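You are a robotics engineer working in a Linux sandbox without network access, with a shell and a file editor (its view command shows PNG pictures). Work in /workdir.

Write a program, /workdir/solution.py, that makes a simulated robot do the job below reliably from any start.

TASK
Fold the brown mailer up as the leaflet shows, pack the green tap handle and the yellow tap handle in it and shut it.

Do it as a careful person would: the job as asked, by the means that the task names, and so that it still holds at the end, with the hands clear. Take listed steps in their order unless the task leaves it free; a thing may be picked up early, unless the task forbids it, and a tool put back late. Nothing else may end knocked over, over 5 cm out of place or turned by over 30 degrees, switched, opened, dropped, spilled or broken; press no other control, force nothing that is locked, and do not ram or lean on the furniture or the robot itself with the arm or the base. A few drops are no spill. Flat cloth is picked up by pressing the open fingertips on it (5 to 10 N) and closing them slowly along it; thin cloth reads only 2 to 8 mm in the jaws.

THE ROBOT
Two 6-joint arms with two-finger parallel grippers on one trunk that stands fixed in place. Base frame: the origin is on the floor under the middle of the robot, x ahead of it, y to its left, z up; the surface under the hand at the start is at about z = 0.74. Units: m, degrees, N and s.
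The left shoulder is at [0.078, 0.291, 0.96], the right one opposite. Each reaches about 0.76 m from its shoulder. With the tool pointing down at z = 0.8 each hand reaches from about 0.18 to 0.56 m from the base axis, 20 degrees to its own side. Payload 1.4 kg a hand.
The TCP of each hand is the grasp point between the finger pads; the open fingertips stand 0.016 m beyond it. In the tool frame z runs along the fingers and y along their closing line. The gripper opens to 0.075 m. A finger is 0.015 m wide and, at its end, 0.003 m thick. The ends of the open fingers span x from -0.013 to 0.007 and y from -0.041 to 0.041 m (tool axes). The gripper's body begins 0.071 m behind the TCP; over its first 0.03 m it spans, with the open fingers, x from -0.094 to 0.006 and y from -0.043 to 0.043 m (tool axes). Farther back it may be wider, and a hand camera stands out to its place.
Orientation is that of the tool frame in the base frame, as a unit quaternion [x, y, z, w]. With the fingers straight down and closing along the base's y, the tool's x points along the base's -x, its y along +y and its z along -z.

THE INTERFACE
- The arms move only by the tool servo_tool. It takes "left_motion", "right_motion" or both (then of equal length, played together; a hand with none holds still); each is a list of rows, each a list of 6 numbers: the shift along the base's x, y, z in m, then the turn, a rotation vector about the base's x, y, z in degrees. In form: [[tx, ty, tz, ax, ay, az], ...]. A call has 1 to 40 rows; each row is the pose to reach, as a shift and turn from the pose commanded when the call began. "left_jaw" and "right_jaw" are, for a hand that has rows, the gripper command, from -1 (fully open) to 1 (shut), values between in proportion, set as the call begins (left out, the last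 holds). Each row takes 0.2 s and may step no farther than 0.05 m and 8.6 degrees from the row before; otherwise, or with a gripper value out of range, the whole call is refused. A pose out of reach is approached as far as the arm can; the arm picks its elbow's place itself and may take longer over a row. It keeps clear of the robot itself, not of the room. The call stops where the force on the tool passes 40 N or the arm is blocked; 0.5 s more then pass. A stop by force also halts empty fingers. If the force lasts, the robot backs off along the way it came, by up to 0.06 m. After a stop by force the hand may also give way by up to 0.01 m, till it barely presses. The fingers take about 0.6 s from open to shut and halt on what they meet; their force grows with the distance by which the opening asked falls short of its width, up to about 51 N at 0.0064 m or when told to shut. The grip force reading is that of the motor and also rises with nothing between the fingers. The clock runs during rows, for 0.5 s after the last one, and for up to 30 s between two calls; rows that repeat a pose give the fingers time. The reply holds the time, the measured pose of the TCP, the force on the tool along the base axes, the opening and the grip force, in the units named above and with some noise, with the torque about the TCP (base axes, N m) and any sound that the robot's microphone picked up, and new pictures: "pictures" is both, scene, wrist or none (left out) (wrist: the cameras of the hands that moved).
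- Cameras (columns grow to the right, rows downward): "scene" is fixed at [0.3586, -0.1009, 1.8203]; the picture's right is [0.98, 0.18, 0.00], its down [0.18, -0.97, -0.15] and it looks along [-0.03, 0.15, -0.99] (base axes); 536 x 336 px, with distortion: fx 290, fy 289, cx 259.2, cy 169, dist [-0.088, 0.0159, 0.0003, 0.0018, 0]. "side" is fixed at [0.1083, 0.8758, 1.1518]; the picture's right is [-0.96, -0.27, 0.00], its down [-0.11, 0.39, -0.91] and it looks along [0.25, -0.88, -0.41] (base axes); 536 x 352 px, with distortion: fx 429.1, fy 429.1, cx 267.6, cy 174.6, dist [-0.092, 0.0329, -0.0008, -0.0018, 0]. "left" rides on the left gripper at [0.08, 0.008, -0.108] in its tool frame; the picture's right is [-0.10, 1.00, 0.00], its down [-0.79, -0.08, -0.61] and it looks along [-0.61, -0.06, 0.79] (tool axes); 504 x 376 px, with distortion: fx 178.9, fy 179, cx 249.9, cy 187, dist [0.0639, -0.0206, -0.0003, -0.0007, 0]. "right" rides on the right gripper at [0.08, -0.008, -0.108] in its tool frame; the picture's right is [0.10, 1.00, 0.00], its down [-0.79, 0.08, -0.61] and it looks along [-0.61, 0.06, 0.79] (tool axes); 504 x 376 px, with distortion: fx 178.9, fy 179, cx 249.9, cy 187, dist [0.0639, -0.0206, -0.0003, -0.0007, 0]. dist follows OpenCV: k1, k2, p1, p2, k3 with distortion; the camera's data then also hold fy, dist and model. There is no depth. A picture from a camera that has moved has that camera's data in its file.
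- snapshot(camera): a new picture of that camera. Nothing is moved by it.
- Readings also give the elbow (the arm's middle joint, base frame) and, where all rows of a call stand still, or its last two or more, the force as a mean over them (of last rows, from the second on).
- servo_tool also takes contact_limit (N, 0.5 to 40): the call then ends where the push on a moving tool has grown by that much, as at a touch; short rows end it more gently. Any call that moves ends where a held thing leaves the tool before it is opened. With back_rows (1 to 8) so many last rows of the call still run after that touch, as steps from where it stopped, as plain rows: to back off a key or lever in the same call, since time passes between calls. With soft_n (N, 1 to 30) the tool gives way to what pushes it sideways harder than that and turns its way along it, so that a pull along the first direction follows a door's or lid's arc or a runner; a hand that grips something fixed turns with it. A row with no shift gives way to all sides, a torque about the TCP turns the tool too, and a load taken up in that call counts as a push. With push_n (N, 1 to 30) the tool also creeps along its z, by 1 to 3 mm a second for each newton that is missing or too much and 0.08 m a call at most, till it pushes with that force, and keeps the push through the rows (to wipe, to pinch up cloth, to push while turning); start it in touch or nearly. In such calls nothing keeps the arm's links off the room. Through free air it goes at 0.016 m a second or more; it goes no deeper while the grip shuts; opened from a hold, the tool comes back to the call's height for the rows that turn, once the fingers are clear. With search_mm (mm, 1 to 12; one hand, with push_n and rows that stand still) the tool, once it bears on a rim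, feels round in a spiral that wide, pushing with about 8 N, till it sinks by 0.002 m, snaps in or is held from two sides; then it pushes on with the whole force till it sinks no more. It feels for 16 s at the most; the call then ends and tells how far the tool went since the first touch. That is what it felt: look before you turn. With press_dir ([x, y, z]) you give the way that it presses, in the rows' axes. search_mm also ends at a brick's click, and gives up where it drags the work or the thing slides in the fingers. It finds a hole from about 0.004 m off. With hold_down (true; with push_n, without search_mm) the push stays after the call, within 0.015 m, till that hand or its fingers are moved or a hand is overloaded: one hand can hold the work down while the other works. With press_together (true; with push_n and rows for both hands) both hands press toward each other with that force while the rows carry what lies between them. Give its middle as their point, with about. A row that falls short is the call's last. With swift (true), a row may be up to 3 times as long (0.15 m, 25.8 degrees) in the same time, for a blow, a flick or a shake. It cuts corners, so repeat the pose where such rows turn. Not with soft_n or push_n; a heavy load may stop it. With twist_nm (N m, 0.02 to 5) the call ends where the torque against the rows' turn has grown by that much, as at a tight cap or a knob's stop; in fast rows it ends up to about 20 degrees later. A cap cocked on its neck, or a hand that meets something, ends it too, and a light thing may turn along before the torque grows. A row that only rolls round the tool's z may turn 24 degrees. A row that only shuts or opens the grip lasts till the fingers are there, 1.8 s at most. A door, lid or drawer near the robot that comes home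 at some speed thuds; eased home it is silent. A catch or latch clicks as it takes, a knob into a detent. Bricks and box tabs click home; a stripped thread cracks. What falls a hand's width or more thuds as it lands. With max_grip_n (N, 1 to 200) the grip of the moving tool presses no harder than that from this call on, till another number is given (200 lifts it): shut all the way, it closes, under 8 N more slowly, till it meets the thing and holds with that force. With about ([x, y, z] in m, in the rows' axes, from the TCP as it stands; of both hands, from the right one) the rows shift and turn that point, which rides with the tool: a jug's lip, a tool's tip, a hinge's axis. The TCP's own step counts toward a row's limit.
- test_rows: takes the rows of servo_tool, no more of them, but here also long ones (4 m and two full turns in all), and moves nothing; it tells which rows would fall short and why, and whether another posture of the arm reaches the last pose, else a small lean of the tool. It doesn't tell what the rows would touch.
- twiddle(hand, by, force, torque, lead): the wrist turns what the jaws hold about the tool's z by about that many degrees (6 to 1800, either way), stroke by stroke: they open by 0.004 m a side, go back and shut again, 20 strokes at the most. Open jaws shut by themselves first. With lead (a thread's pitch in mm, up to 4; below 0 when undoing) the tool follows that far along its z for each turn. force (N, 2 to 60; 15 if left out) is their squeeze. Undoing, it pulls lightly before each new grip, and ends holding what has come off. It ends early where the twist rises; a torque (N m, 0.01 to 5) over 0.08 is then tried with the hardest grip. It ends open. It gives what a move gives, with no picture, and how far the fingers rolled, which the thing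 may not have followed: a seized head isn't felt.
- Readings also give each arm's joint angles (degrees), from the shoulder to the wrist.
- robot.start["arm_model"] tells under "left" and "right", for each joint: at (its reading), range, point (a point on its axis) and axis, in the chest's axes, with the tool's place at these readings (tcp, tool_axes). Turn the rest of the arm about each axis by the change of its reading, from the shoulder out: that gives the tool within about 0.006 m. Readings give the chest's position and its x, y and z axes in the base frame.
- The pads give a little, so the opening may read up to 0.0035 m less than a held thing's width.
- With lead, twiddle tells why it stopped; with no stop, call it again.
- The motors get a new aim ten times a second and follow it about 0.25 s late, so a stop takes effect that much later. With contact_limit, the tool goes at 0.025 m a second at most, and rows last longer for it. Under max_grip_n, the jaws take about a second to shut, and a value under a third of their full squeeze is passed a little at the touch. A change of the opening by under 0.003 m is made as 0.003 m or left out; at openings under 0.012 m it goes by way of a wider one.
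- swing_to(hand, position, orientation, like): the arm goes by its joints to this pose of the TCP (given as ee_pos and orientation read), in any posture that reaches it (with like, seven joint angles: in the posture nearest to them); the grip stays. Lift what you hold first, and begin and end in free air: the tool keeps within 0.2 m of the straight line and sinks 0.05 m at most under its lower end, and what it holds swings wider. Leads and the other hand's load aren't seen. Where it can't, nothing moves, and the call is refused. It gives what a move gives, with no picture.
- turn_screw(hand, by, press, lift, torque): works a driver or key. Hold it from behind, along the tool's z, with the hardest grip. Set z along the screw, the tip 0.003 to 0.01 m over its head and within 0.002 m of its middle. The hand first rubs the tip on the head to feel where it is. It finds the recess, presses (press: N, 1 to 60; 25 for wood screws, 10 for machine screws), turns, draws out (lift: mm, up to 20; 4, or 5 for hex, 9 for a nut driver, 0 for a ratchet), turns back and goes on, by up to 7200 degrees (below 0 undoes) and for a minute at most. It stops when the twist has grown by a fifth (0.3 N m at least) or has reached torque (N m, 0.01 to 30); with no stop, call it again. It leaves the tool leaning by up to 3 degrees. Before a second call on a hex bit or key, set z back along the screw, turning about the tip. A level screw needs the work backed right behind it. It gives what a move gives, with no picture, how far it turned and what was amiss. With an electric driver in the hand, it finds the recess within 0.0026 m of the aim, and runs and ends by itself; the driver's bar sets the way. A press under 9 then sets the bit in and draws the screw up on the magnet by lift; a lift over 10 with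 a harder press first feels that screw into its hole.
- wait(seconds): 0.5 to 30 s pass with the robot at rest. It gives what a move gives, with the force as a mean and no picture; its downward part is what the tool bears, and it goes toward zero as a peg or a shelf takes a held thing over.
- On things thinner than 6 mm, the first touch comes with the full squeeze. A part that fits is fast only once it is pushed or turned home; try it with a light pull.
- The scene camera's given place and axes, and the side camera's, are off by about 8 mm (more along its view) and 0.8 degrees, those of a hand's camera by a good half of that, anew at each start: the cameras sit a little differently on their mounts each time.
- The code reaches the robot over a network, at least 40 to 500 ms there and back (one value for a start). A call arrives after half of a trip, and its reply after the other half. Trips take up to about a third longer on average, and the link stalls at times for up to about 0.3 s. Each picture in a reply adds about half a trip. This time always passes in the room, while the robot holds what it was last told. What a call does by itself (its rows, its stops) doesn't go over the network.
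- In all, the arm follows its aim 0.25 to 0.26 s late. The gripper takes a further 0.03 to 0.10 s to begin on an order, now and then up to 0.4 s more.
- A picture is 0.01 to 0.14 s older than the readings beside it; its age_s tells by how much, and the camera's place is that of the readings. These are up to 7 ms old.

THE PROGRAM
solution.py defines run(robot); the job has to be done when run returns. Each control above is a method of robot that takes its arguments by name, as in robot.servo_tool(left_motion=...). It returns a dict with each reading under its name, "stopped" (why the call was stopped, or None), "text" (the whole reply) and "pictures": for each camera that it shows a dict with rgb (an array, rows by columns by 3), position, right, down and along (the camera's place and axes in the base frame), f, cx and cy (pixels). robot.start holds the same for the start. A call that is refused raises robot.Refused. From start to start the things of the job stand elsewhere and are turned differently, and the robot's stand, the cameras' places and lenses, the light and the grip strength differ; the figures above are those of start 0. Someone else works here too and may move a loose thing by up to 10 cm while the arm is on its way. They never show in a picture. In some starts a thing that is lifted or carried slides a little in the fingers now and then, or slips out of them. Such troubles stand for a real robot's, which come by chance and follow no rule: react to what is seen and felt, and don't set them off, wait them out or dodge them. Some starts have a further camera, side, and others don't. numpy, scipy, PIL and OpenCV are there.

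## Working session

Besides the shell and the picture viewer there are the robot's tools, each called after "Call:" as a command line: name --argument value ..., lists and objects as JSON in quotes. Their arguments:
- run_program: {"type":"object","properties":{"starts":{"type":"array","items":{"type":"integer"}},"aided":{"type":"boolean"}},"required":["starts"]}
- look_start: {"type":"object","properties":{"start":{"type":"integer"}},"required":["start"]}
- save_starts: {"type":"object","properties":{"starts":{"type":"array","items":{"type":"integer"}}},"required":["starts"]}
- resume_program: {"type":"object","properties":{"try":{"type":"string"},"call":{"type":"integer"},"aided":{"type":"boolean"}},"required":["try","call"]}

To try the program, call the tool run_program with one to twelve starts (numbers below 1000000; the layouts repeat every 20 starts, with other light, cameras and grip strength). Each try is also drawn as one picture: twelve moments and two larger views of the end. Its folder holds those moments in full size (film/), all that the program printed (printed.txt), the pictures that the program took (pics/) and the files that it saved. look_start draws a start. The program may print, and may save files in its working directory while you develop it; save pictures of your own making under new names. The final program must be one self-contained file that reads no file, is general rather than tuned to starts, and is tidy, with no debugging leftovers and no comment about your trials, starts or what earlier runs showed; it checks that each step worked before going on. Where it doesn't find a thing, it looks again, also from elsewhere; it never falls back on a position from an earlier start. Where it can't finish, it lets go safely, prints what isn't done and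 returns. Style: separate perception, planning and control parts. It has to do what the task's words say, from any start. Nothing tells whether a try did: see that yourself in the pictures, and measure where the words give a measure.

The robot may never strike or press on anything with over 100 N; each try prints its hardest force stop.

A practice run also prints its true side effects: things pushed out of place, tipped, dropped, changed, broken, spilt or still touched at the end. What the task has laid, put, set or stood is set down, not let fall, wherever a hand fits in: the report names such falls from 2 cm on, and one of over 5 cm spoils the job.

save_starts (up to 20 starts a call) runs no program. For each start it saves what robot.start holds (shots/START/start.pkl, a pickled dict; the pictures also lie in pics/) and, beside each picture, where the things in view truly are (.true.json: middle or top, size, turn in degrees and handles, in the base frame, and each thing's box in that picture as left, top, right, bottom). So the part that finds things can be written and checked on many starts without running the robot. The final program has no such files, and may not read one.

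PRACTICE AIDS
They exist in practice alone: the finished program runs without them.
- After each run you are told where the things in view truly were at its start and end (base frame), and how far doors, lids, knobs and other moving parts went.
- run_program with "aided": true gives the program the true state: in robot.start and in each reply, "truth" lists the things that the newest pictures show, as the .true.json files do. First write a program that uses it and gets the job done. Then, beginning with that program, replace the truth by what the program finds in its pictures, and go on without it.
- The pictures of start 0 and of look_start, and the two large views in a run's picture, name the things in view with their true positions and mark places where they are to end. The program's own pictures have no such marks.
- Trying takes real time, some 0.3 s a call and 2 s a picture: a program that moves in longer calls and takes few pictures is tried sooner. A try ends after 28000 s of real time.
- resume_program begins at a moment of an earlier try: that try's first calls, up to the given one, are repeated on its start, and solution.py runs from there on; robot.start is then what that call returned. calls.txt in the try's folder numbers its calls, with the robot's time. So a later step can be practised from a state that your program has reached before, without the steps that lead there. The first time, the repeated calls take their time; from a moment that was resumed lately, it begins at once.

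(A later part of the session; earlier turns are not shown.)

Call:
run_program --starts '[600,601,602,603,604,605,606,607,608,609,610,611]' --aided false

```text
start 600: the program ran to its end; ended at 1515 s after 888 calls; force stops 0; side effects: none; picture: runs/119_start600/film.png
truly, at the start (base frame, m): brown mailer middle [0.266, 0.028, 0.741], turned -76.0 degrees; green tap handle middle [0.395, 0.402, 0.749], turned 145.0 degrees; brown mailer inside top [0.27, 0.029, 0.743], turned -76.0 degrees; yellow tap handle middle [0.473, -0.235, 0.749], turned -28.0 degrees; brown mailer left back ear middle [0.314, 0.166, 0.741], turned to 0.0 degrees (shut 90.0, open 0.0); brown mailer left outer wall middle [0.233, 0.157, 0.741], turned to -0.0 degrees (shut 90.0, open 0.0); brown mailer left wall top middle [0.225, 0.19, 0.741], turned to -0.0 degrees (shut 90.0, open 0.0); brown mailer left lid wing middle [0.395, 0.179, 0.741], turned to 0.0 degrees (shut 90.0, open 0.0); brown mailer left inner wall middle [0.216, 0.222, 0.741], turned to -0.0 degrees (shut 90.0, open 0.0); brown mailer back wall middle [0.346, 0.048, 0.741], turned to -0.0 degrees (shut 90.0, open 0.0); brown mailer left front ear middle [0.158, 0.126, 0.741], turned to -0.0 degrees (shut 90.0, open 0.0); brown mailer lid middle [0.424, 0.068, 0.741], turned to -0.0 degrees (shut 90.0, open 0.0); brown mailer front wall middle [0.187, 0.007, 0.741], turned to 0.0 degrees (shut 90.0, open 0.0); brown mailer tuck flap middle [0.498, 0.088, 0.741], turned to -0.0 degrees (shut 90.0, open 0.0); brown mailer right back ear middle [0.375, -0.071, 0.741], turned to 0.0 degrees (shut 90.0, open 0.0); brown mailer right lid wing middle [0.452, -0.042, 0.741], turned to 0.0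 degrees (shut 90.0, open 0.0)
truly, at the end (base frame, m): brown mailer middle [0.369, -0.008, 0.741], turned -91.0 degrees; green tap handle middle [0.387, -0.007, 0.752], turned 88.0 degrees; brown mailer inside top [0.373, -0.008, 0.743], turned -91.0 degrees; yellow tap handle middle [0.35, -0.007, 0.76], turned 88.0 degrees
truly, parts that move: brown mailer left back ear turns from 90 (shut) to 0 (open) degrees: 0 at the start, -25.3 to 171.9 on the way, 89.5 at the end; brown mailer left outer wall turns from 90 (shut) to 0 (open) degrees: -0 at the start, -0 to 90.4 on the way, 89.5 at the end; brown mailer left wall top turns from 90 (shut) to 0 (open) degrees: -0 at the start, -0 to 99.6 on the way, 90.6 at the end; brown mailer left lid wing turns from 90 (shut) to 0 (open) degrees: 0 at the start, 0 to 172 on the way, 93.5 at the end; brown mailer left inner wall turns from 90 (shut) to 0 (open) degrees: -0 at the start, -1.5 to 110.1 on the way, 88.7 at the end; brown mailer back wall turns from 90 (shut) to 0 (open) degrees: -0 at the start, -0 to 145.7 on the way, 91.2 at the end; brown mailer left front ear turns from 90 (shut) to 0 (open) degrees: -0 at the start, -9.4 to 171.9 on the way, 89.5 at the end; brown mailer lid turns from 90 (shut) to 0 (open) degrees: -0 at the start, -71.5 to 91.4 on the way, 91.3 at the end
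The mailer is folded, packed and shut.

start 601: the program ran to its end; ended at 1831 s after 956 calls; force stops 0; side effects: none; picture: runs/119_start601/film.png
truly, at the start (base frame, m): brown mailer middle [0.283, -0.032, 0.741], turned -88.0 degrees; green tap handle middle [0.378, 0.335, 0.749], turned -87.0 degrees; brown mailer inside top [0.287, -0.032, 0.743], turned -88.0 degrees; yellow tap handle middle [0.343, -0.287, 0.749], turned -179.0 degrees; brown mailer right outer wall middle [0.287, -0.166, 0.741], turned to -0.0 degrees (shut 90.0, open 0.0); brown mailer right back ear middle [0.367, -0.152, 0.741], turned to 0.0 degrees (shut 90.0, open 0.0); brown mailer right wall top middle [0.288, -0.199, 0.741], turned to -0.0 degrees (shut 90.0, open 0.0); brown mailer right front ear middle [0.206, -0.156, 0.741], turned to -0.0 degrees (shut 90.0, open 0.0); brown mailer right inner wall middle [0.289, -0.232, 0.741], turned to -0.0 degrees (shut 90.0, open 0.0); brown mailer back wall middle [0.365, -0.029, 0.741], turned to -0.0 degrees (shut 90.0, open 0.0); brown mailer front wall middle [0.202, -0.034, 0.741], turned to 0.0 degrees (shut 90.0, open 0.0); brown mailer right lid wing middle [0.449, -0.141, 0.741], turned to 0.0 degrees (shut 90.0, open 0.0); brown mailer left outer wall middle [0.279, 0.102, 0.741], turned to -0.0 degrees (shut 90.0, open 0.0); brown mailer left wall top middle [0.279, 0.136, 0.741], turned to -0.0 degrees (shut 90.0, open 0.0); brown mailer left front ear middle [0.199, 0.089, 0.741], turned to -0.0 degrees (shut 90.0, open 0.0); brown mailer left inner wall middle [0.278, 0.169, 0.741], turned to -0.0 degrees (shut 90.0, open 0.0)
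truly, at the end (base frame, m): brown mailer middle [0.358, 0.009, 0.741], turned -87.0 degrees; green tap handle middle [0.377, 0.011, 0.752], turned -88.0 degrees; brown mailer inside top [0.362, 0.009, 0.743], turned -87.0 degrees; yellow tap handle middle [0.338, 0.008, 0.752], turned -88.0 degrees
truly, parts that move: brown mailer right outer wall turns from 90 (shut) to 0 (open) degrees: -0 at the start, -0 to 90.4 on the way, 89.5 at the end; brown mailer right back ear turns from 90 (shut) to 0 (open) degrees: 0 at the start, -22.9 to 163.3 on the way, 89.5 at the end; brown mailer right wall top turns from 90 (shut) to 0 (open) degrees: -0 at the start, -0.1 to 100 on the way, 90.1 at the end; brown mailer right front ear turns from 90 (shut) to 0 (open) degrees: -0 at the start, -6.5 to 167.3 on the way, 89.4 at the end; brown mailer right inner wall turns from 90 (shut) to 0 (open) degrees: -0 at the start, -0.1 to 110.4 on the way, 89.2 at the end; brown mailer back wall turns from 90 (shut) to 0 (open) degrees: -0 at the start, -0 to 145.2 on the way, 91.2 at the end; brown mailer front wall turns from 90 (shut) to 0 (open) degrees: 0 at the start, 0 to 138.1 on the way, 89.2 at the end; brown mailer right lid wing turns from 90 (shut) to 0 (open) degrees: 0 at the start, 0 to 172 on the way, 95.9 at the end
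The mailer is folded, packed and shut.

start 602: the program ran to its end; ended at 1766 s after 941 calls; force stops 0; side effects: none; picture: runs/119_start602/film.png
truly, at the start (base frame, m): brown mailer middle [0.292, 0.077, 0.741], turned -116.0 degrees; green tap handle middle [0.539, 0.387, 0.749], turned -50.0 degrees; brown mailer inside top [0.295, 0.075, 0.743], turned -116.0 degrees; yellow tap handle middle [0.473, -0.218, 0.749], turned -40.0 degrees; brown mailer left front ear middle [0.272, 0.222, 0.741], turned to -0.0 degrees (shut 90.0, open 0.0); brown mailer left inner wall middle [0.378, 0.258, 0.741], turned to -0.0 degrees (shut 90.0, open 0.0); brown mailer left wall top middle [0.364, 0.228, 0.741], turned to -0.0 degrees (shut 90.0, open 0.0); brown mailer left outer wall middle [0.349, 0.198, 0.741], turned to -0.0 degrees (shut 90.0, open 0.0); brown mailer right lid wing middle [0.389, -0.096, 0.741], turned to 0.0 degrees (shut 90.0, open 0.0); brown mailer right inner wall middle [0.205, -0.104, 0.741], turned to -0.0 degrees (shut 90.0, open 0.0)
truly, at the end (base frame, m): brown mailer middle [0.353, -0.004, 0.741], turned -90.0 degrees; green tap handle middle [0.373, -0.003, 0.752], turned -92.0 degrees; brown mailer inside top [0.357, -0.004, 0.743], turned -90.0 degrees
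truly, parts that move: brown mailer left front ear turns from 90 (shut) to 0 (open) degrees: -0 at the start, -7.8 to 172 on the way, 89.4 at the end; brown mailer left inner wall turns from 90 (shut) to 0 (open) degrees: -0 at the start, -0.6 to 111.3 on the way, 89.6 at the end; brown mailer left wall top turns from 90 (shut) to 0 (open) degrees: -0 at the start, -0 to 99.8 on the way, 89.7 at the end; brown mailer left outer wall turns from 90 (shut) to 0 (open) degrees: -0 at the start, -0 to 90.4 on the way, 89.5 at the end; brown mailer right lid wing turns from 90 (shut) to 0 (open) degrees: 0 at the start, 0 to 172 on the way, 95.4 at the end; brown mailer right inner wall turns from 90 (shut) to 0 (open) degrees: -0 at the start, -0.1 to 111.6 on the way, 89.6 at the end; brown mailer left back ear turns from 90 (shut) to 0 (open) degrees: 0 at the start, -27.9 to 167.4 on the way, 89.5 at the end; brown mailer front wall turns from 90 (shut) to 0 (open) degrees: 0 at the start, 0 to 138.8 on the way, 89.2 at the end
The mailer is folded, packed and shut.

start 603: the program ran to its end; ended at 1697 s after 859 calls; force stops 0; side effects: none; picture: runs/119_start603/film.png
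truly, at the start (base frame, m): brown mailer middle [0.368, 0.042, 0.741], turned -90.0 degrees; green tap handle middle [0.475, 0.423, 0.749], turned -91.0 degrees; brown mailer inside top [0.372, 0.042, 0.743], turned -90.0 degrees; yellow tap handle middle [0.566, -0.192, 0.749], turned -173.0 degrees; brown mailer left outer wall middle [0.368, 0.176, 0.741], turned to -0.0 degrees (shut 90.0, open 0.0); brown mailer left wall top middle [0.368, 0.21, 0.741], turned to -0.0 degrees (shut 90.0, open 0.0); brown mailer left inner wall middle [0.368, 0.243, 0.741], turned to -0.0 degrees (shut 90.0, open 0.0); brown mailer left front ear middle [0.287, 0.165, 0.741], turned to -0.0 degrees (shut 90.0, open 0.0); brown mailer left back ear middle [0.449, 0.165, 0.741], turned to 0.0 degrees (shut 90.0, open 0.0); brown mailer front wall middle [0.286, 0.042, 0.741], turned to 0.0 degrees (shut 90.0, open 0.0); brown mailer back wall middle [0.45, 0.042, 0.741], turned to -0.0 degrees (shut 90.0, open 0.0); brown mailer left lid wing middle [0.53, 0.157, 0.741], turned to 0.0 degrees (shut 90.0, open 0.0); brown mailer lid middle [0.531, 0.043, 0.741], turned to -0.0 degrees (shut 90.0, open 0.0); brown mailer right front ear middle [0.288, -0.08, 0.741], turned to -0.0 degrees (shut 90.0, open 0.0); brown mailer right outer wall middle [0.368, -0.092, 0.741], turned to -0.0 degrees (shut 90.0, open 0.0); brown mailer right back ear middle [0.449, -0.08, 0.741], turned to 0.0 degrees (shut 90.0, open 0.0)
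truly, at the end (base frame, m): brown mailer middle [0.361, 0.001, 0.741], turned -87.0 degrees; green tap handle middle [0.384, 0.003, 0.752], turned -87.0 degrees; brown mailer inside top [0.365, 0.001, 0.743], turned -87.0 degrees; yellow tap handle middle [0.346, 0.002, 0.752], turned -90.0 degrees
truly, parts that move: brown mailer left outer wall turns from 90 (shut) to 0 (open) degrees: -0 at the start, -0 to 90.4 on the way, 89.5 at the end; brown mailer left wall top turns from 90 (shut) to 0 (open) degrees: -0 at the start, -0.1 to 99.8 on the way, 89.6 at the end; brown mailer left inner wall turns from 90 (shut) to 0 (open) degrees: -0 at the start, -0.8 to 110.1 on the way, 89.7 at the end; brown mailer left front ear turns from 90 (shut) to 0 (open) degrees: -0 at the start, -13 to 172 on the way, 89.4 at the end; brown mailer left back ear turns from 90 (shut) to 0 (open) degrees: 0 at the start, -26.5 to 163.8 on the way, 89.5 at the end; brown mailer front wall turns from 90 (shut) to 0 (open) degrees: 0 at the start, 0 to 141.2 on the way, 89.2 at the end; brown mailer back wall turns from 90 (shut) to 0 (open) degrees: -0 at the start, -0 to 146.1 on the way, 91.2 at the end; brown mailer left lid wing turns from 90 (shut) to 0 (open) degrees: 0 at the start, 0 to 172 on the way, 95.9 at the end
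The mailer is folded, packed and shut.

start 604: the program ran to its end; ended at 2001 s after 952 calls; force stops 0; side effects: none; picture: runs/119_start604/film.png
truly, at the start (base frame, m): brown mailer middle [0.332, 0.04, 0.741], turned -73.0 degrees; green tap handle middle [0.463, 0.34, 0.749], turned 37.0 degrees; brown mailer inside top [0.336, 0.041, 0.743], turned -73.0 degrees; yellow tap handle middle [0.452, -0.186, 0.749], turned 13.0 degrees; brown mailer left back ear middle [0.373, 0.181, 0.741], turned to 0.0 degrees (shut 90.0, open 0.0); brown mailer left lid wing middle [0.454, 0.197, 0.741], turned to 0.0 degrees (shut 90.0, open 0.0); brown mailer left inner wall middle [0.273, 0.232, 0.741], turned to -0.0 degrees (shut 90.0, open 0.0); brown mailer left wall top middle [0.283, 0.201, 0.741], turned to -0.0 degrees (shut 90.0, open 0.0); brown mailer left outer wall middle [0.292, 0.168, 0.741], turned to -0.0 degrees (shut 90.0, open 0.0); brown mailer back wall middle [0.41, 0.064, 0.741], turned to -0.0 degrees (shut 90.0, open 0.0); brown mailer lid middle [0.487, 0.088, 0.741], turned to -0.0 degrees (shut 90.0, open 0.0); brown mailer left front ear middle [0.219, 0.134, 0.741], turned to -0.0 degrees (shut 90.0, open 0.0); brown mailer tuck flap middle [0.56, 0.11, 0.741], turned to -0.0 degrees (shut 90.0, open 0.0); brown mailer front wall middle [0.254, 0.016, 0.741], turned to 0.0 degrees (shut 90.0, open 0.0); brown mailer right lid wing middle [0.521, -0.022, 0.741], turned to 0.0 degrees (shut 90.0, open 0.0); brown mailer right back ear middle [0.445, -0.053, 0.741], turned to 0.0 degrees (shut 90.0, open 0.0)
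truly, at the end (base frame, m): brown mailer middle [0.347, 0.002, 0.741], turned -88.0 degrees; green tap handle middle [0.366, 0.003, 0.752], turned -88.0 degrees; brown mailer inside top [0.351, 0.002, 0.743], turned -88.0 degrees; yellow tap handle middle [0.33, 0.006, 0.752], turned 90.0 degrees
truly, parts that move: brown mailer left back ear turns from 90 (shut) to 0 (open) degrees: 0 at the start, -31.2 to 168.5 on the way, 89.5 at the end; brown mailer left lid wing turns from 90 (shut) to 0 (open) degrees: 0 at the start, 0 to 172 on the way, 96.1 at the end; brown mailer left inner wall turns from 90 (shut) to 0 (open) degrees: -0 at the start, -0 to 111.9 on the way, 89.1 at the end; brown mailer left wall top turns from 90 (shut) to 0 (open) degrees: -0 at the start, -0.1 to 99.8 on the way, 90.2 at the end; brown mailer left outer wall turns from 90 (shut) to 0 (open) degrees: -0 at the start, -0 to 90.4 on the way, 89.5 at the end; brown mailer back wall turns from 90 (shut) to 0 (open) degrees: -0 at the start, -0 to 147.8 on the way, 91.2 at the end; brown mailer lid turns from 90 (shut) to 0 (open) degrees: -0 at the start, -74.7 to 91.4 on the way, 91.4 at the end; brown mailer left front ear turns from 90 (shut) to 0 (open) degrees: -0 at the start, -2.4 to 170.8 on the way, 89.4 at the end
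The mailer is folded, packed and shut.

start 605: the program ran to its end; ended at 1849 s after 959 calls; force stops 0; side effects: none; picture: runs/119_start605/film.png
truly, at the start (base frame, m): brown mailer middle [0.272, 0.016, 0.741], turned -91.0 degrees; green tap handle middle [0.482, 0.293, 0.749], turned -106.0 degrees; brown mailer inside top [0.276, 0.016, 0.743], turned -91.0 degrees; yellow tap handle middle [0.277, -0.461, 0.749], turned -99.0 degrees; brown mailer left back ear middle [0.354, 0.137, 0.741], turned to 0.0 degrees (shut 90.0, open 0.0); brown mailer left outer wall middle [0.274, 0.15, 0.741], turned to -0.0 degrees (shut 90.0, open 0.0); brown mailer left wall top middle [0.274, 0.184, 0.741], turned to -0.0 degrees (shut 90.0, open 0.0); brown mailer back wall middle [0.354, 0.015, 0.741], turned to -0.0 degrees (shut 90.0, open 0.0); brown mailer left lid wing middle [0.436, 0.128, 0.741], turned to 0.0 degrees (shut 90.0, open 0.0); brown mailer left inner wall middle [0.274, 0.216, 0.741], turned to -0.0 degrees (shut 90.0, open 0.0); brown mailer left front ear middle [0.193, 0.139, 0.741], turned to -0.0 degrees (shut 90.0, open 0.0); brown mailer lid middle [0.434, 0.014, 0.741], turned to -0.0 degrees (shut 90.0, open 0.0); brown mailer front wall middle [0.19, 0.017, 0.741], turned to 0.0 degrees (shut 90.0, open 0.0); brown mailer right wall top middle [0.27, -0.152, 0.741], turned to -0.0 degrees (shut 90.0, open 0.0); brown mailer right inner wall middle [0.27, -0.185, 0.741], turned to -0.0 degrees (shut 90.0, open 0.0); brown mailer right outer wall middle [0.27, -0.118, 0.741], turned to -0.0 degrees (shut 90.0, open 0.0)
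truly, at the end (base frame, m): brown mailer middle [0.367, -0.001, 0.741], turned -89.0 degrees; green tap handle middle [0.395, -0.003, 0.752], turned -94.0 degrees; brown mailer inside top [0.371, -0.001, 0.743], turned -89.0 degrees; yellow tap handle middle [0.349, -0.003, 0.752], turned 88.0 degrees
truly, parts that move: brown mailer left back ear turns from 90 (shut) to 0 (open) degrees: 0 at the start, -31 to 169 on the way, 89.5 at the end; brown mailer left outer wall turns from 90 (shut) to 0 (open) degrees: -0 at the start, -0 to 90.4 on the way, 89.5 at the end; brown mailer left wall top turns from 90 (shut) to 0 (open) degrees: -0 at the start, -0.1 to 99 on the way, 91.1 at the end; brown mailer back wall turns from 90 (shut) to 0 (open) degrees: -0 at the start, -0 to 147.9 on the way, 91.2 at the end; brown mailer left lid wing turns from 90 (shut) to 0 (open) degrees: 0 at the start, 0 to 172 on the way, 95.8 at the end; brown mailer left inner wall turns from 90 (shut) to 0 (open) degrees: -0 at the start, -0.5 to 110.7 on the way, 88.2 at the end; brown mailer left front ear turns from 90 (shut) to 0 (open) degrees: -0 at the start, -11.5 to 166.1 on the way, 89.4 at the end; brown mailer lid turns from 90 (shut) to 0 (open) degrees: -0 at the start, -75.5 to 91.4 on the way, 91.4 at the end
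The mailer is folded, packed and shut.

start 606: the program ran to its end; ended at 1783 s after 1025 calls; force stops 0; side effects: none; picture: runs/119_start606/film.png
truly, at the start (base frame, m): brown mailer middle [0.267, -0.107, 0.741], turned -93.0 degrees; green tap handle middle [0.508, 0.257, 0.749], turned 135.0 degrees; brown mailer inside top [0.271, -0.107, 0.743], turned -93.0 degrees; yellow tap handle middle [0.408, -0.404, 0.749], turned -19.0 degrees; brown mailer right inner wall middle [0.256, -0.307, 0.741], turned to -0.0 degrees (shut 90.0, open 0.0); brown mailer right wall top middle [0.258, -0.275, 0.741], turned to -0.0 degrees (shut 90.0, open 0.0); brown mailer right outer wall middle [0.26, -0.241, 0.741], turned to -0.0 degrees (shut 90.0, open 0.0); brown mailer right front ear middle [0.18, -0.225, 0.741], turned to -0.0 degrees (shut 90.0, open 0.0); brown mailer right back ear middle [0.341, -0.234, 0.741], turned to 0.0 degrees (shut 90.0, open 0.0); brown mailer left inner wall middle [0.279, 0.094, 0.741], turned to -0.0 degrees (shut 90.0, open 0.0); brown mailer right lid wing middle [0.423, -0.23, 0.741], turned to 0.0 degrees (shut 90.0, open 0.0); brown mailer left wall top middle [0.277, 0.061, 0.741], turned to -0.0 degrees (shut 90.0, open 0.0)
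truly, at the end (base frame, m): brown mailer middle [0.368, -0.009, 0.741], turned -88.0 degrees; green tap handle middle [0.394, -0.012, 0.752], turned 91.0 degrees; brown mailer inside top [0.372, -0.009, 0.743], turned -88.0 degrees; yellow tap handle middle [0.355, -0.014, 0.752], turned 91.0 degrees
truly, parts that move: brown mailer right inner wall turns from 90 (shut) to 0 (open) degrees: -0 at the start, -0.1 to 110 on the way, 87.6 at the end; brown mailer right wall top turns from 90 (shut) to 0 (open) degrees: -0 at the start, -0.1 to 99.1 on the way, 91.7 at the end; brown mailer right outer wall turns from 90 (shut) to 0 (open) degrees: -0 at the start, -0 to 90.4 on the way, 89.6 at the end; brown mailer right front ear turns from 90 (shut) to 0 (open) degrees: -0 at the start, -7.2 to 165.5 on the way, 89.4 at the end; brown mailer right back ear turns from 90 (shut) to 0 (open) degrees: 0 at the start, -25.4 to 162.6 on the way, 89.5 at the end; brown mailer left inner wall turns from 90 (shut) to 0 (open) degrees: -0 at the start, -0.5 to 110 on the way, 88.1 at the end; brown mailer right lid wing turns from 90 (shut) to 0 (open) degrees: 0 at the start, 0 to 172 on the way, 94.9 at the end; brown mailer left wall top turns from 90 (shut) to 0 (open) degrees: -0 at the start, -0 to 98.6 on the way, 91.2 at the end
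Try 1 to square the blank up: the mailer does not follow the fingertips.
The mailer is folded, packed and shut.

start 607: the program ran to its end; ended at 2000 s after 941 calls; force stops 0; side effects: none; picture: runs/119_start607/film.png
truly, at the start (base frame, m): brown mailer middle [0.278, 0.008, 0.741], turned -64.0 degrees; green tap handle middle [0.486, 0.276, 0.749], turned -171.0 degrees; brown mailer inside top [0.282, 0.01, 0.743], turned -64.0 degrees; yellow tap handle middle [0.276, -0.399, 0.749], turned 7.0 degrees; brown mailer right front ear middle [0.259, -0.137, 0.741], turned to -0.0 degrees (shut 90.0, open 0.0); brown mailer right wall top middle [0.351, -0.143, 0.741], turned to -0.0 degrees (shut 90.0, open 0.0); brown mailer right outer wall middle [0.336, -0.113, 0.741], turned to -0.0 degrees (shut 90.0, open 0.0); brown mailer right inner wall middle [0.365, -0.173, 0.741], turned to -0.0 degrees (shut 90.0, open 0.0); brown mailer left outer wall middle [0.22, 0.129, 0.741], turned to -0.0 degrees (shut 90.0, open 0.0); brown mailer left back ear middle [0.298, 0.153, 0.741], turned to 0.0 degrees (shut 90.0, open 0.0); brown mailer left wall top middle [0.206, 0.159, 0.741], turned to -0.0 degrees (shut 90.0, open 0.0); brown mailer back wall middle [0.352, 0.043, 0.741], turned to -0.0 degrees (shut 90.0, open 0.0); brown mailer left front ear middle [0.153, 0.083, 0.741], turned to -0.0 degrees (shut 90.0, open 0.0); brown mailer front wall middle [0.205, -0.028, 0.741], turned to 0.0 degrees (shut 90.0, open 0.0); brown mailer right back ear middle [0.404, -0.068, 0.741], turned to 0.0 degrees (shut 90.0, open 0.0); brown mailer left inner wall middle [0.191, 0.189, 0.741], turned to -0.0 degrees (shut 90.0, open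 0.0)
truly, at the end (base frame, m): brown mailer middle [0.36, 0.001, 0.741], turned -89.0 degrees; green tap handle middle [0.38, 0.0, 0.752], turned 91.0 degrees; brown mailer inside top [0.364, 0.001, 0.743], turned -89.0 degrees; yellow tap handle middle [0.342, -0.002, 0.752], turned 93.0 degrees
truly, parts that move: brown mailer right front ear turns from 90 (shut) to 0 (open) degrees: -0 at the start, -11.3 to 167.6 on the way, 89.4 at the end; brown mailer right wall top turns from 90 (shut) to 0 (open) degrees: -0 at the start, -0.1 to 100 on the way, 90.3 at the end; brown mailer right outer wall turns from 90 (shut) to 0 (open) degrees: -0 at the start, -0 to 90.4 on the way, 89.5 at the end; brown mailer right inner wall turns from 90 (shut) to 0 (open) degrees: -0 at the start, -0.1 to 110.8 on the way, 89 at the end; brown mailer left outer wall turns from 90 (shut) to 0 (open) degrees: -0 at the start, -0 to 90.4 on the way, 89.5 at the end; brown mailer left back ear turns from 90 (shut) to 0 (open) degrees: 0 at the start, -27.6 to 167.2 on the way, 89.5 at the end; brown mailer left wall top turns from 90 (shut) to 0 (open) degrees: -0 at the start, -0.1 to 99.9 on the way, 89.9 at the end; brown mailer back wall turns from 90 (shut) to 0 (open) degrees: -0 at the start, -0 to 146.5 on the way, 91.2 at the end
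The mailer is folded, packed and shut.

start 608: the program ran to its end; ended at 1747 s after 1010 calls; force stops 0; side effects: none; picture: runs/119_start608/film.png
truly, at the start (base frame, m): brown mailer middle [0.266, -0.018, 0.741], turned -105.0 degrees; green tap handle middle [0.432, 0.333, 0.749], turned -152.0 degrees; brown mailer inside top [0.27, -0.019, 0.743], turned -105.0 degrees; yellow tap handle middle [0.372, -0.28, 0.749], turned -135.0 degrees; brown mailer right back ear middle [0.313, -0.157, 0.741], turned to 0.0 degrees (shut 90.0, open 0.0); brown mailer left wall top middle [0.308, 0.144, 0.741], turned to -0.0 degrees (shut 90.0, open 0.0); brown mailer left outer wall middle [0.299, 0.111, 0.741], turned to -0.0 degrees (shut 90.0, open 0.0); brown mailer left inner wall middle [0.316, 0.176, 0.741], turned to -0.0 degrees (shut 90.0, open 0.0); brown mailer right outer wall middle [0.232, -0.148, 0.741], turned to -0.0 degrees (shut 90.0, open 0.0); brown mailer left back ear middle [0.374, 0.08, 0.741], turned to 0.0 degrees (shut 90.0, open 0.0); brown mailer left front ear middle [0.218, 0.121, 0.741], turned to -0.0 degrees (shut 90.0, open 0.0); brown mailer right wall top middle [0.224, -0.181, 0.741], turned to -0.0 degrees (shut 90.0, open 0.0); brown mailer right lid wing middle [0.394, -0.17, 0.741], turned to 0.0 degrees (shut 90.0, open 0.0); brown mailer back wall middle [0.345, -0.039, 0.741], turned to -0.0 degrees (shut 90.0, open 0.0); brown mailer right inner wall middle [0.215, -0.213, 0.741], turned to -0.0 degrees (shut 90.0, open 0.0); brown mailer lid middle [0.423, -0.059, 0.741], turned to -0.0 degrees (shut 90.0, open 0.0)
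truly, at the end (base frame, m): brown mailer middle [0.367, -0.003, 0.741], turned -89.0 degrees; green tap handle middle [0.397, -0.003, 0.752], turned 92.0 degrees; brown mailer inside top [0.371, -0.003, 0.743], turned -89.0 degrees; yellow tap handle middle [0.35, -0.005, 0.752], turned -89.0 degrees
truly, parts that move: brown mailer right back ear turns from 90 (shut) to 0 (open) degrees: 0 at the start, -20.3 to 164.5 on the way, 89.5 at the end; brown mailer left wall top turns from 90 (shut) to 0 (open) degrees: -0 at the start, -0.1 to 98.8 on the way, 89.4 at the end; brown mailer left outer wall turns from 90 (shut) to 0 (open) degrees: -0 at the start, -0 to 90.4 on the way, 89.5 at the end; brown mailer left inner wall turns from 90 (shut) to 0 (open) degrees: -0 at the start, -1.4 to 110.9 on the way, 89.9 at the end; brown mailer right outer wall turns from 90 (shut) to 0 (open) degrees: -0 at the start, -0 to 90.4 on the way, 89.6 at the end; brown mailer left back ear turns from 90 (shut) to 0 (open) degrees: 0 at the start, -20.3 to 170.5 on the way, 89.5 at the end; brown mailer left front ear turns from 90 (shut) to 0 (open) degrees: -0 at the start, -10 to 165.5 on the way, 89.4 at the end; brown mailer right wall top turns from 90 (shut) to 0 (open) degrees: -0 at the start, -0.1 to 99.8 on the way, 92.5 at the end
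Try 1 to pack the handles: the green handle has slipped out of the fingers.
The mailer is folded, packed and shut.

start 609: the program ran to its end; ended at 1587 s after 905 calls; force stops 0; side effects: none; picture: runs/119_start609/film.png
truly, at the start (base frame, m): brown mailer middle [0.4, -0.143, 0.741], turned -84.0 degrees; green tap handle middle [0.442, 0.267, 0.749], turned 107.0 degrees; brown mailer inside top [0.404, -0.143, 0.743], turned -84.0 degrees; yellow tap handle middle [0.455, -0.455, 0.749], turned 28.0 degrees; brown mailer left front ear middle [0.307, -0.03, 0.741], turned to -0.0 degrees (shut 90.0, open 0.0); brown mailer left inner wall middle [0.379, 0.057, 0.741], turned to -0.0 degrees (shut 90.0, open 0.0); brown mailer left wall top middle [0.382, 0.024, 0.741], turned to -0.0 degrees (shut 90.0, open 0.0); brown mailer left outer wall middle [0.386, -0.01, 0.741], turned to -0.0 degrees (shut 90.0, open 0.0); brown mailer left back ear middle [0.467, -0.013, 0.741], turned to 0.0 degrees (shut 90.0, open 0.0); brown mailer front wall middle [0.319, -0.152, 0.741], turned to 0.0 degrees (shut 90.0, open 0.0); brown mailer right front ear middle [0.333, -0.273, 0.741], turned to -0.0 degrees (shut 90.0, open 0.0); brown mailer right inner wall middle [0.422, -0.343, 0.741], turned to -0.0 degrees (shut 90.0, open 0.0); brown mailer left lid wing middle [0.549, -0.012, 0.741], turned to 0.0 degrees (shut 90.0, open 0.0); brown mailer back wall middle [0.482, -0.134, 0.741], turned to -0.0 degrees (shut 90.0, open 0.0); brown mailer right wall top middle [0.418, -0.31, 0.741], turned to -0.0 degrees (shut 90.0, open 0.0); brown mailer right outer wall middle [0.414, -0.276, 0.741], turned to -0.0 degrees (shut 90.0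, open 0.0)
truly, at the end (base frame, m): brown mailer middle [0.365, -0.005, 0.741], turned -90.0 degrees; green tap handle middle [0.385, -0.008, 0.752], turned -90.0 degrees; brown mailer inside top [0.369, -0.005, 0.743], turned -90.0 degrees; yellow tap handle middle [0.346, -0.009, 0.752], turned 89.0 degrees
truly, parts that move: brown mailer left front ear turns from 90 (shut) to 0 (open) degrees: -0 at the start, -2.4 to 172 on the way, 89.4 at the end; brown mailer left inner wall turns from 90 (shut) to 0 (open) degrees: -0 at the start, -1.5 to 111.5 on the way, 89.5 at the end; brown mailer left wall top turns from 90 (shut) to 0 (open) degrees: -0 at the start, -0.1 to 99.6 on the way, 89.8 at the end; brown mailer left outer wall turns from 90 (shut) to 0 (open) degrees: -0 at the start, -0 to 90.4 on the way, 89.5 at the end; brown mailer left back ear turns from 90 (shut) to 0 (open) degrees: 0 at the start, -30.7 to 162.4 on the way, 89.5 at the end; brown mailer front wall turns from 90 (shut) to 0 (open) degrees: 0 at the start, 0 to 135.8 on the way, 89.2 at the end; brown mailer right front ear turns from 90 (shut) to 0 (open) degrees: -0 at the start, -2.4 to 169.8 on the way, 89.4 at the end; brown mailer right inner wall turns from 90 (shut) to 0 (open) degrees: -0 at the start, -0.1 to 111.2 on the way, 89.1 at the end
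The mailer is folded, packed and shut.

start 610: the program ran to its end; ended at 2029 s after 1205 calls; force stops 0; side effects: none; picture: runs/119_start610/film.png
truly, at the start (base frame, m): brown mailer middle [0.512, -0.14, 0.741], turned 118.0 degrees; green tap handle middle [0.699, 0.298, 0.749], turned -130.0 degrees; brown mailer inside top [0.508, -0.142, 0.743], turned 118.0 degrees; yellow tap handle middle [0.397, -0.43, 0.749], turned -70.0 degrees; brown mailer tuck flap middle [0.3, -0.251, 0.741], turned to -0.0 degrees (shut 90.0, open 0.0); brown mailer lid middle [0.368, -0.215, 0.741], turned to -0.0 degrees (shut 90.0, open 0.0); brown mailer right lid wing middle [0.315, -0.114, 0.741], turned to 0.0 degrees (shut 90.0, open 0.0); brown mailer back wall middle [0.439, -0.178, 0.741], turned to -0.0 degrees (shut 90.0, open 0.0); brown mailer left lid wing middle [0.421, -0.316, 0.741], turned to 0.0 degrees (shut 90.0, open 0.0); brown mailer right back ear middle [0.384, -0.069, 0.741], turned to 0.0 degrees (shut 90.0, open 0.0); brown mailer left back ear middle [0.497, -0.286, 0.741], turned to 0.0 degrees (shut 90.0, open 0.0); brown mailer right outer wall middle [0.45, -0.021, 0.741], turned to -0.0 degrees (shut 90.0, open 0.0); brown mailer left outer wall middle [0.574, -0.259, 0.741], turned to -0.0 degrees (shut 90.0, open 0.0); brown mailer right wall top middle [0.434, 0.009, 0.741], turned to -0.0 degrees (shut 90.0, open 0.0); brown mailer left wall top middle [0.59, -0.289, 0.741], turned to -0.0 degrees (shut 90.0, open 0.0); brown mailer right inner wall middle [0.419, 0.038, 0.741], turned to -0.0 degrees (shut 90.0, open 0.0)
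truly, at the end (base frame, m): brown mailer middle [0.37, -0.009, 0.741], turned -91.0 degrees; green tap handle middle [0.39, -0.009, 0.752], turned 88.0 degrees; brown mailer inside top [0.374, -0.009, 0.743], turned -91.0 degrees; yellow tap handle middle [0.352, -0.013, 0.752], turned 90.0 degrees
truly, parts that move: brown mailer tuck flap turns from 90 (shut) to 0 (open) degrees: -0 at the start, -6.2 to 117.4 on the way, 88.2 at the end; brown mailer lid turns from 90 (shut) to 0 (open) degrees: -0 at the start, -76.2 to 91.4 on the way, 91.4 at the end; brown mailer right lid wing turns from 90 (shut) to 0 (open) degrees: 0 at the start, 0 to 172 on the way, 93.1 at the end; brown mailer back wall turns from 90 (shut) to 0 (open) degrees: -0 at the start, -0 to 147.8 on the way, 91.2 at the end; brown mailer left lid wing turns from 90 (shut) to 0 (open) degrees: 0 at the start, 0 to 172 on the way, 93.4 at the end; brown mailer right back ear turns from 90 (shut) to 0 (open) degrees: 0 at the start, -32.6 to 162.3 on the way, 89.5 at the end; brown mailer left back ear turns from 90 (shut) to 0 (open) degrees: 0 at the start, -32.6 to 168.3 on the way, 89.5 at the end; brown mailer right outer wall turns from 90 (shut) to 0 (open) degrees: -0 at the start, -0 to 90.4 on the way, 89.5 at the end
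Try 1 to roll the left wall in: the crease of the front stands at 91 degrees.
The mailer is folded, packed and shut.

start 611: the program ran to its end; ended at 1761 s after 885 calls; force stops 0; side effects: none; picture: runs/119_start611/film.png
truly, at the start (base frame, m): brown mailer middle [0.333, -0.03, 0.741], turned -84.0 degrees; green tap handle middle [0.492, 0.27, 0.749], turned -9.0 degrees; brown mailer inside top [0.337, -0.03, 0.743], turned -84.0 degrees; yellow tap handle middle [0.394, -0.401, 0.749], turned -142.0 degrees; brown mailer right wall top middle [0.351, -0.197, 0.741], turned to -0.0 degrees (shut 90.0, open 0.0); brown mailer right inner wall middle [0.354, -0.23, 0.741], turned to -0.0 degrees (shut 90.0, open 0.0); brown mailer right outer wall middle [0.347, -0.163, 0.741], turned to -0.0 degrees (shut 90.0, open 0.0); brown mailer right front ear middle [0.266, -0.16, 0.741], turned to -0.0 degrees (shut 90.0, open 0.0); brown mailer right back ear middle [0.426, -0.144, 0.741], turned to 0.0 degrees (shut 90.0, open 0.0); brown mailer left front ear middle [0.241, 0.083, 0.741], turned to -0.0 degrees (shut 90.0, open 0.0); brown mailer left outer wall middle [0.319, 0.103, 0.741], turned to -0.0 degrees (shut 90.0, open 0.0); brown mailer left wall top middle [0.316, 0.137, 0.741], turned to -0.0 degrees (shut 90.0, open 0.0); brown mailer front wall middle [0.252, -0.039, 0.741], turned to 0.0 degrees (shut 90.0, open 0.0); brown mailer left inner wall middle [0.313, 0.17, 0.741], turned to -0.0 degrees (shut 90.0, open 0.0); brown mailer right lid wing middle [0.507, -0.127, 0.741], turned to 0.0 degrees (shut 90.0, open 0.0); brown mailer back wall middle [0.415, -0.022, 0.741], turned to -0.0 degrees (shut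 90.0, open 0.0)
truly, at the end (base frame, m): brown mailer middle [0.355, -0.013, 0.741], turned -88.0 degrees; green tap handle middle [0.377, -0.015, 0.752], turned -88.0 degrees; brown mailer inside top [0.359, -0.013, 0.743], turned -88.0 degrees; yellow tap handle middle [0.34, -0.016, 0.752], turned -91.0 degrees
truly, parts that move: brown mailer right wall top turns from 90 (shut) to 0 (open) degrees: -0 at the start, -0.1 to 99.2 on the way, 91.7 at the end; brown mailer right inner wall turns from 90 (shut) to 0 (open) degrees: -0 at the start, -0.1 to 110.9 on the way, 87.7 at the end; brown mailer right outer wall turns from 90 (shut) to 0 (open) degrees: -0 at the start, -0 to 90.4 on the way, 89.6 at the end; brown mailer right front ear turns from 90 (shut) to 0 (open) degrees: -0 at the start, -8.2 to 167.5 on the way, 89.4 at the end; brown mailer right back ear turns from 90 (shut) to 0 (open) degrees: 0 at the start, -31.3 to 165.5 on the way, 89.5 at the end; brown mailer left front ear turns from 90 (shut) to 0 (open) degrees: -0 at the start, -8.2 to 167.4 on the way, 89.4 at the end; brown mailer left outer wall turns from 90 (shut) to 0 (open) degrees: -0 at the start, -0 to 90.4 on the way, 89.5 at the end; brown mailer left wall top turns from 90 (shut) to 0 (open) degrees: -0 at the start, -0 to 99.9 on the way, 90.7 at the end
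The mailer is folded, packed and shut.
```

View /workdir/runs/119_start600/film.png

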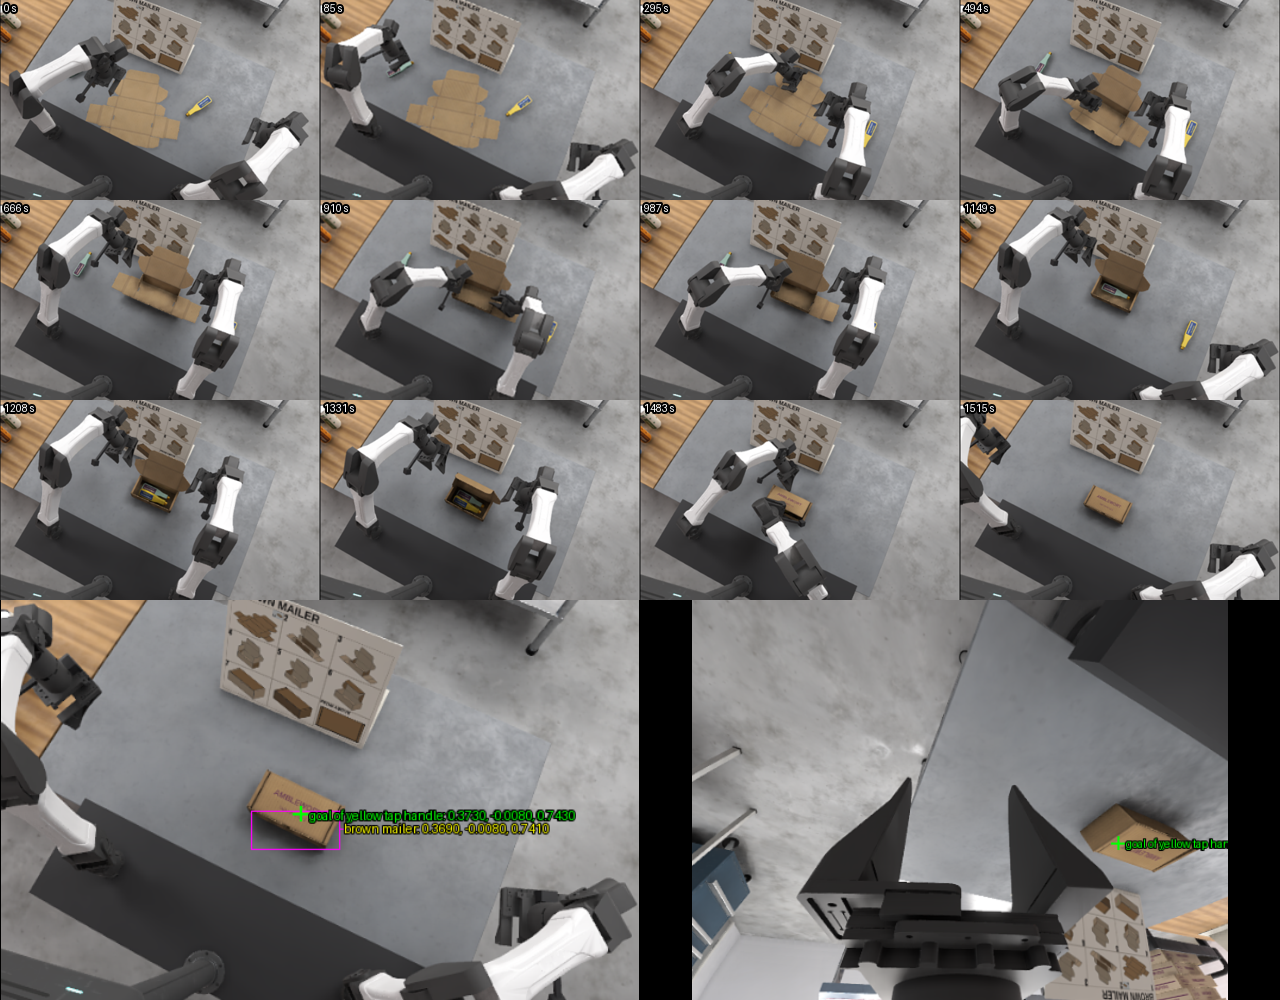

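View /workdir/runs/119_start602/film.png

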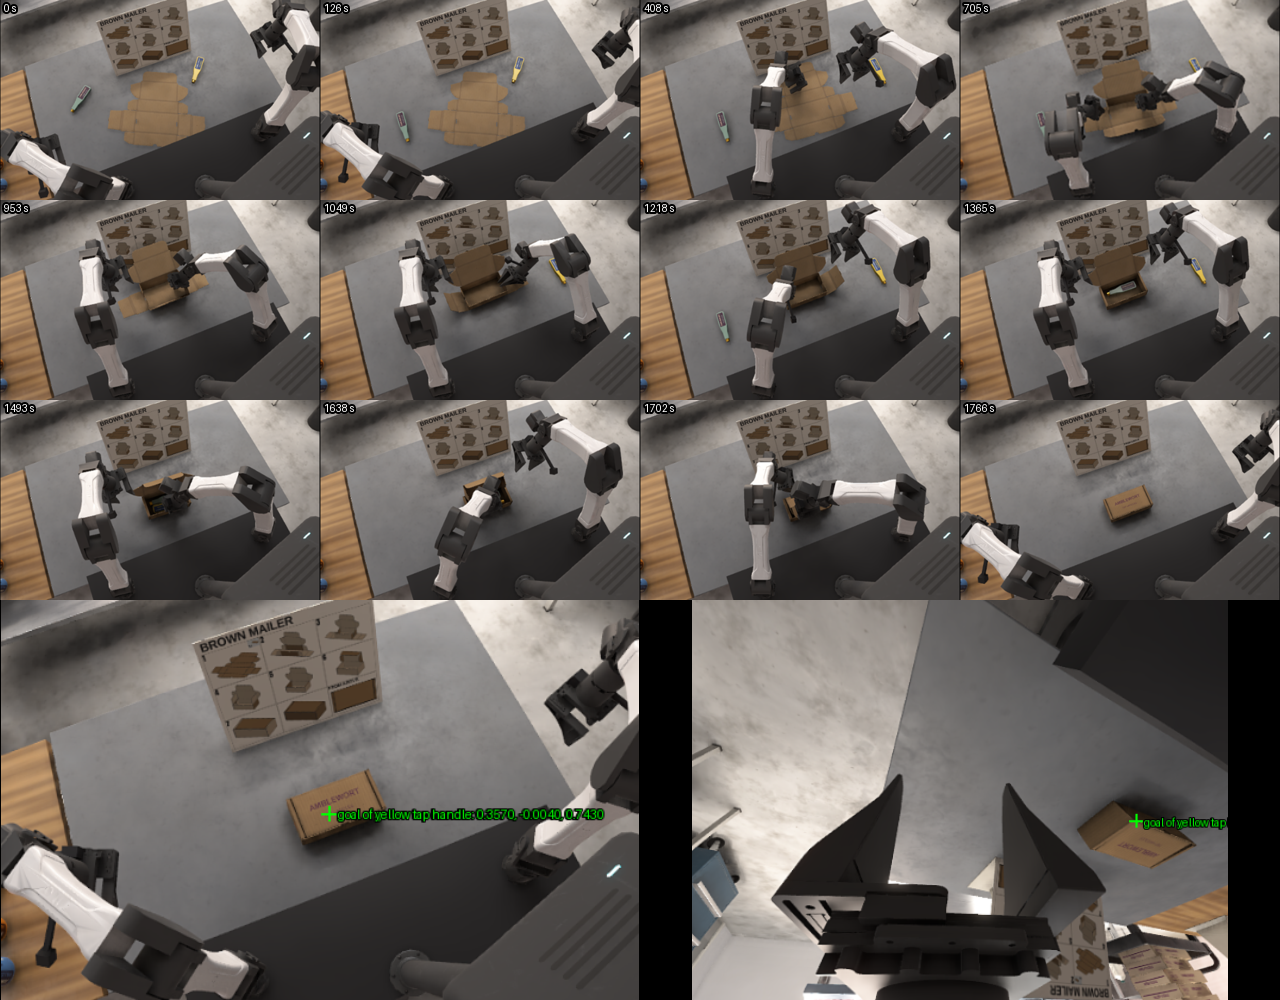

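```bash
cd /workdir; cp solution.py dev/pure_119.py; ls runs/119_start600/pics | grep png | tail -75 | tr '\n' ' '; cat dev/pc.py
```

```text
606_scene.png 607_left.png 608_right.png 647_scene.png 648_left.png 649_right.png 657_scene.png 658_left.png 659_right.png 660_left.png 661_scene.png 664_left.png 666_left.png 671_left.png 675_left.png 677_left.png 679_left.png 681_left.png 688_left.png 690_scene.png 691_left.png 692_right.png 694_scene.png 695_left.png 696_right.png 697_right.png 698_scene.png 700_right.png 702_right.png 704_right.png 709_right.png 713_right.png 715_right.png 717_right.png 719_right.png 726_right.png 728_scene.png 729_left.png 730_right.png 732_scene.png 733_left.png 734_right.png 751_scene.png 752_left.png 753_right.png 765_scene.png 766_left.png 767_right.png 797_scene.png 798_left.png 799_right.png 804_scene.png 805_left.png 806_right.png 819_scene.png 820_left.png 821_right.png 851_scene.png 852_left.png 853_right.png 862_scene.png 863_left.png 864_right.png 871_scene.png 872_left.png 873_right.png 886_scene.png 887_left.png 888_right.png 910_scene.png 911_left.png 912_right.png 924_scene.png 925_left.png 926_right.png import sys,glob,cv2,numpy as np
def pics(run):
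    d='/workdir/runs/'+run
    calls=[int(l.split()[0]) for l in open(d+'/calls.txt') if 'snapshot' in l]
    fs=sorted((f for f in glob.glob(d+'/pics/*.png') if not f.split('/')[-1].startswith('000')),key=lambda f:int(f.split('/')[-1].split('_')[0]))
    return dict(zip(calls[len(calls)-len(fs):],fs))
if __name__=='__main__':
    ims=[]
    for a in sys.argv[1:]:
        run,cs=a.split(':');P=pics(run)
        for c in cs.split(','):
            im=cv2.imread(P[int(c)]);im=cv2.resize(im,(504,376));cv2.putText(im,run[-3:]+' '+c,(5,20),0,.6,(0,0,255),2);ims.append(im)
    cols=3;rows=(len(ims)+2)//3;W=np.zeros((376*rows,504*cols,3),np.uint8)
    for k,i in enumerate(ims): W[376*(k//3):376*(k//3+1),504*(k%3):504*(k%3+1)]=i
    cv2.imwrite('/workdir/v/s.png',W)
```

```bash
cd /workdir; ls runs/119_start602/pics | grep png | tail -52 | head -24 | tr '\n' ' '; python3 - <<'EOF'
import cv2,numpy as np,glob
fs=['runs/119_start600/pics/'+f for f in ('715_right.png','719_right.png','726_right.png','729_left.png','730_right.png','753_right.png')]
ims=[cv2.imread(f) for f in fs]
cv2.imwrite('v/s.png',np.vstack([np.hstack(ims[:3]),np.hstack(ims[3:])]))
EOF
grep -n "def packings" -B32 -A16 src/47_moves.py
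```

```text
753_scene.png 754_left.png 755_right.png 756_right.png 757_scene.png 760_right.png 762_right.png 767_right.png 771_right.png 773_right.png 775_right.png 777_right.png 784_right.png 786_scene.png 787_left.png 788_right.png 790_scene.png 791_left.png 792_right.png 809_scene.png 810_left.png 811_right.png 823_scene.png 824_left.png 376-    """The opening and the step with which the rear fingertip holds the lid and the front one bends the tuck flap."""
377-    panels, length = lid_panels(lid, tuck), TUCK_X - LID_X
378-    front, rear = lid_spot("tuck", on_flap, lid, tuck), lid_spot("lid", -on_top, lid)
379-    bending = CREASE_STIFFNESS * (tuck - TUCK_REST) / on_flap
380-    holding = (CREASE_STIFFNESS * (0.42 * lid + 7) - bending * (on_flap + length * cos(tuck))) / (length - on_top)
381-    x, _, z = rear - front
382-    return np.hypot(x, z), Step(placed(over_lid(-np.degrees(np.arctan2(z, x))), (front + rear) / 2),
383-                                bending * panels["tuck"][:3, 2] + max(holding, 0) * panels["lid"][:3, 2])
384-
385-
386-HOVER = 78 * UP
387-CARRY_HEIGHT = 14.0
388-
389-
390-def handle_grasps():
391-    """Poses of the tool in a handle's frame, the upright ones first. The fingers' heels stay off the handle."""
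392-    return [placed(rotation([0, 0, flip]) @ rotation([0, pitch, 0]) @ DOWN, (x, 0, 5))
393-            for x, pitch in ((12, 0), (12, -12), (12, 12), (12, -24), (12, -34), (36, -12), (36, -34))
394-            for flip in (0, 180)]
395-
396-
397-def fetching(hand, place):
398-    """Points along which a fingertip pushes a handle broadside toward its berth."""
399-    across = place[:3, 1] * np.sign(place[:3, 1] @ (berths(hand)[0][1] - place)[:3, 3])
400-    return carry(place, (8, 0, 0)) + np.outer((-48, 68, 58), across)
401-
402-
403-def berths(hand):
404-    """Ways to end with a handle beside the room that the folding needs."""
405-    return [[planar(400, 415 * SIDE[hand], yaw, TABLE_Z + z) for z in (CARRY_HEIGHT, 0)] for yaw in (0, 180)]
406-
407-
408:def packings(hand, box):
409-    """Ways to end with a handle in the box: from beside it, up, over the side wall and down along a long wall."""
410-    x, tilt = (22, 9) if hand == "left" else (-16, -7)
411-    ways = []
412-    for yaw in (90, -90):
413-        inside = pose(rotation([0, -tilt, 0]), (x, 0, CARD + 2)) @ planar(0, 0, yaw, 0)
414-        ways.append([box @ place for place in (planar(-10, 225 * SIDE[hand], yaw, CARRY_HEIGHT),
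415-                                               planar(-10, 225 * SIDE[hand], yaw, 82),
416-                                               shifted(inside, inside[:3, :3] @ HOVER), inside)])
417-    return ways
418-
419-
420-def carrying(place, goal):
421-    """Ways for a handle from its place to a goal: lifted a little and turned one way round or the other."""
422-    start, change = place_of(place), place_of(goal[0]) - place_of(place)
423-    for turn in (wrap(change[2]), wrap(change[2]) - 360 * np.sign(wrap(change[2]))):
424-        yield [planar(*(start + share * np.r_[change[:2], turn]), TABLE_Z + CARRY_HEIGHT)
```

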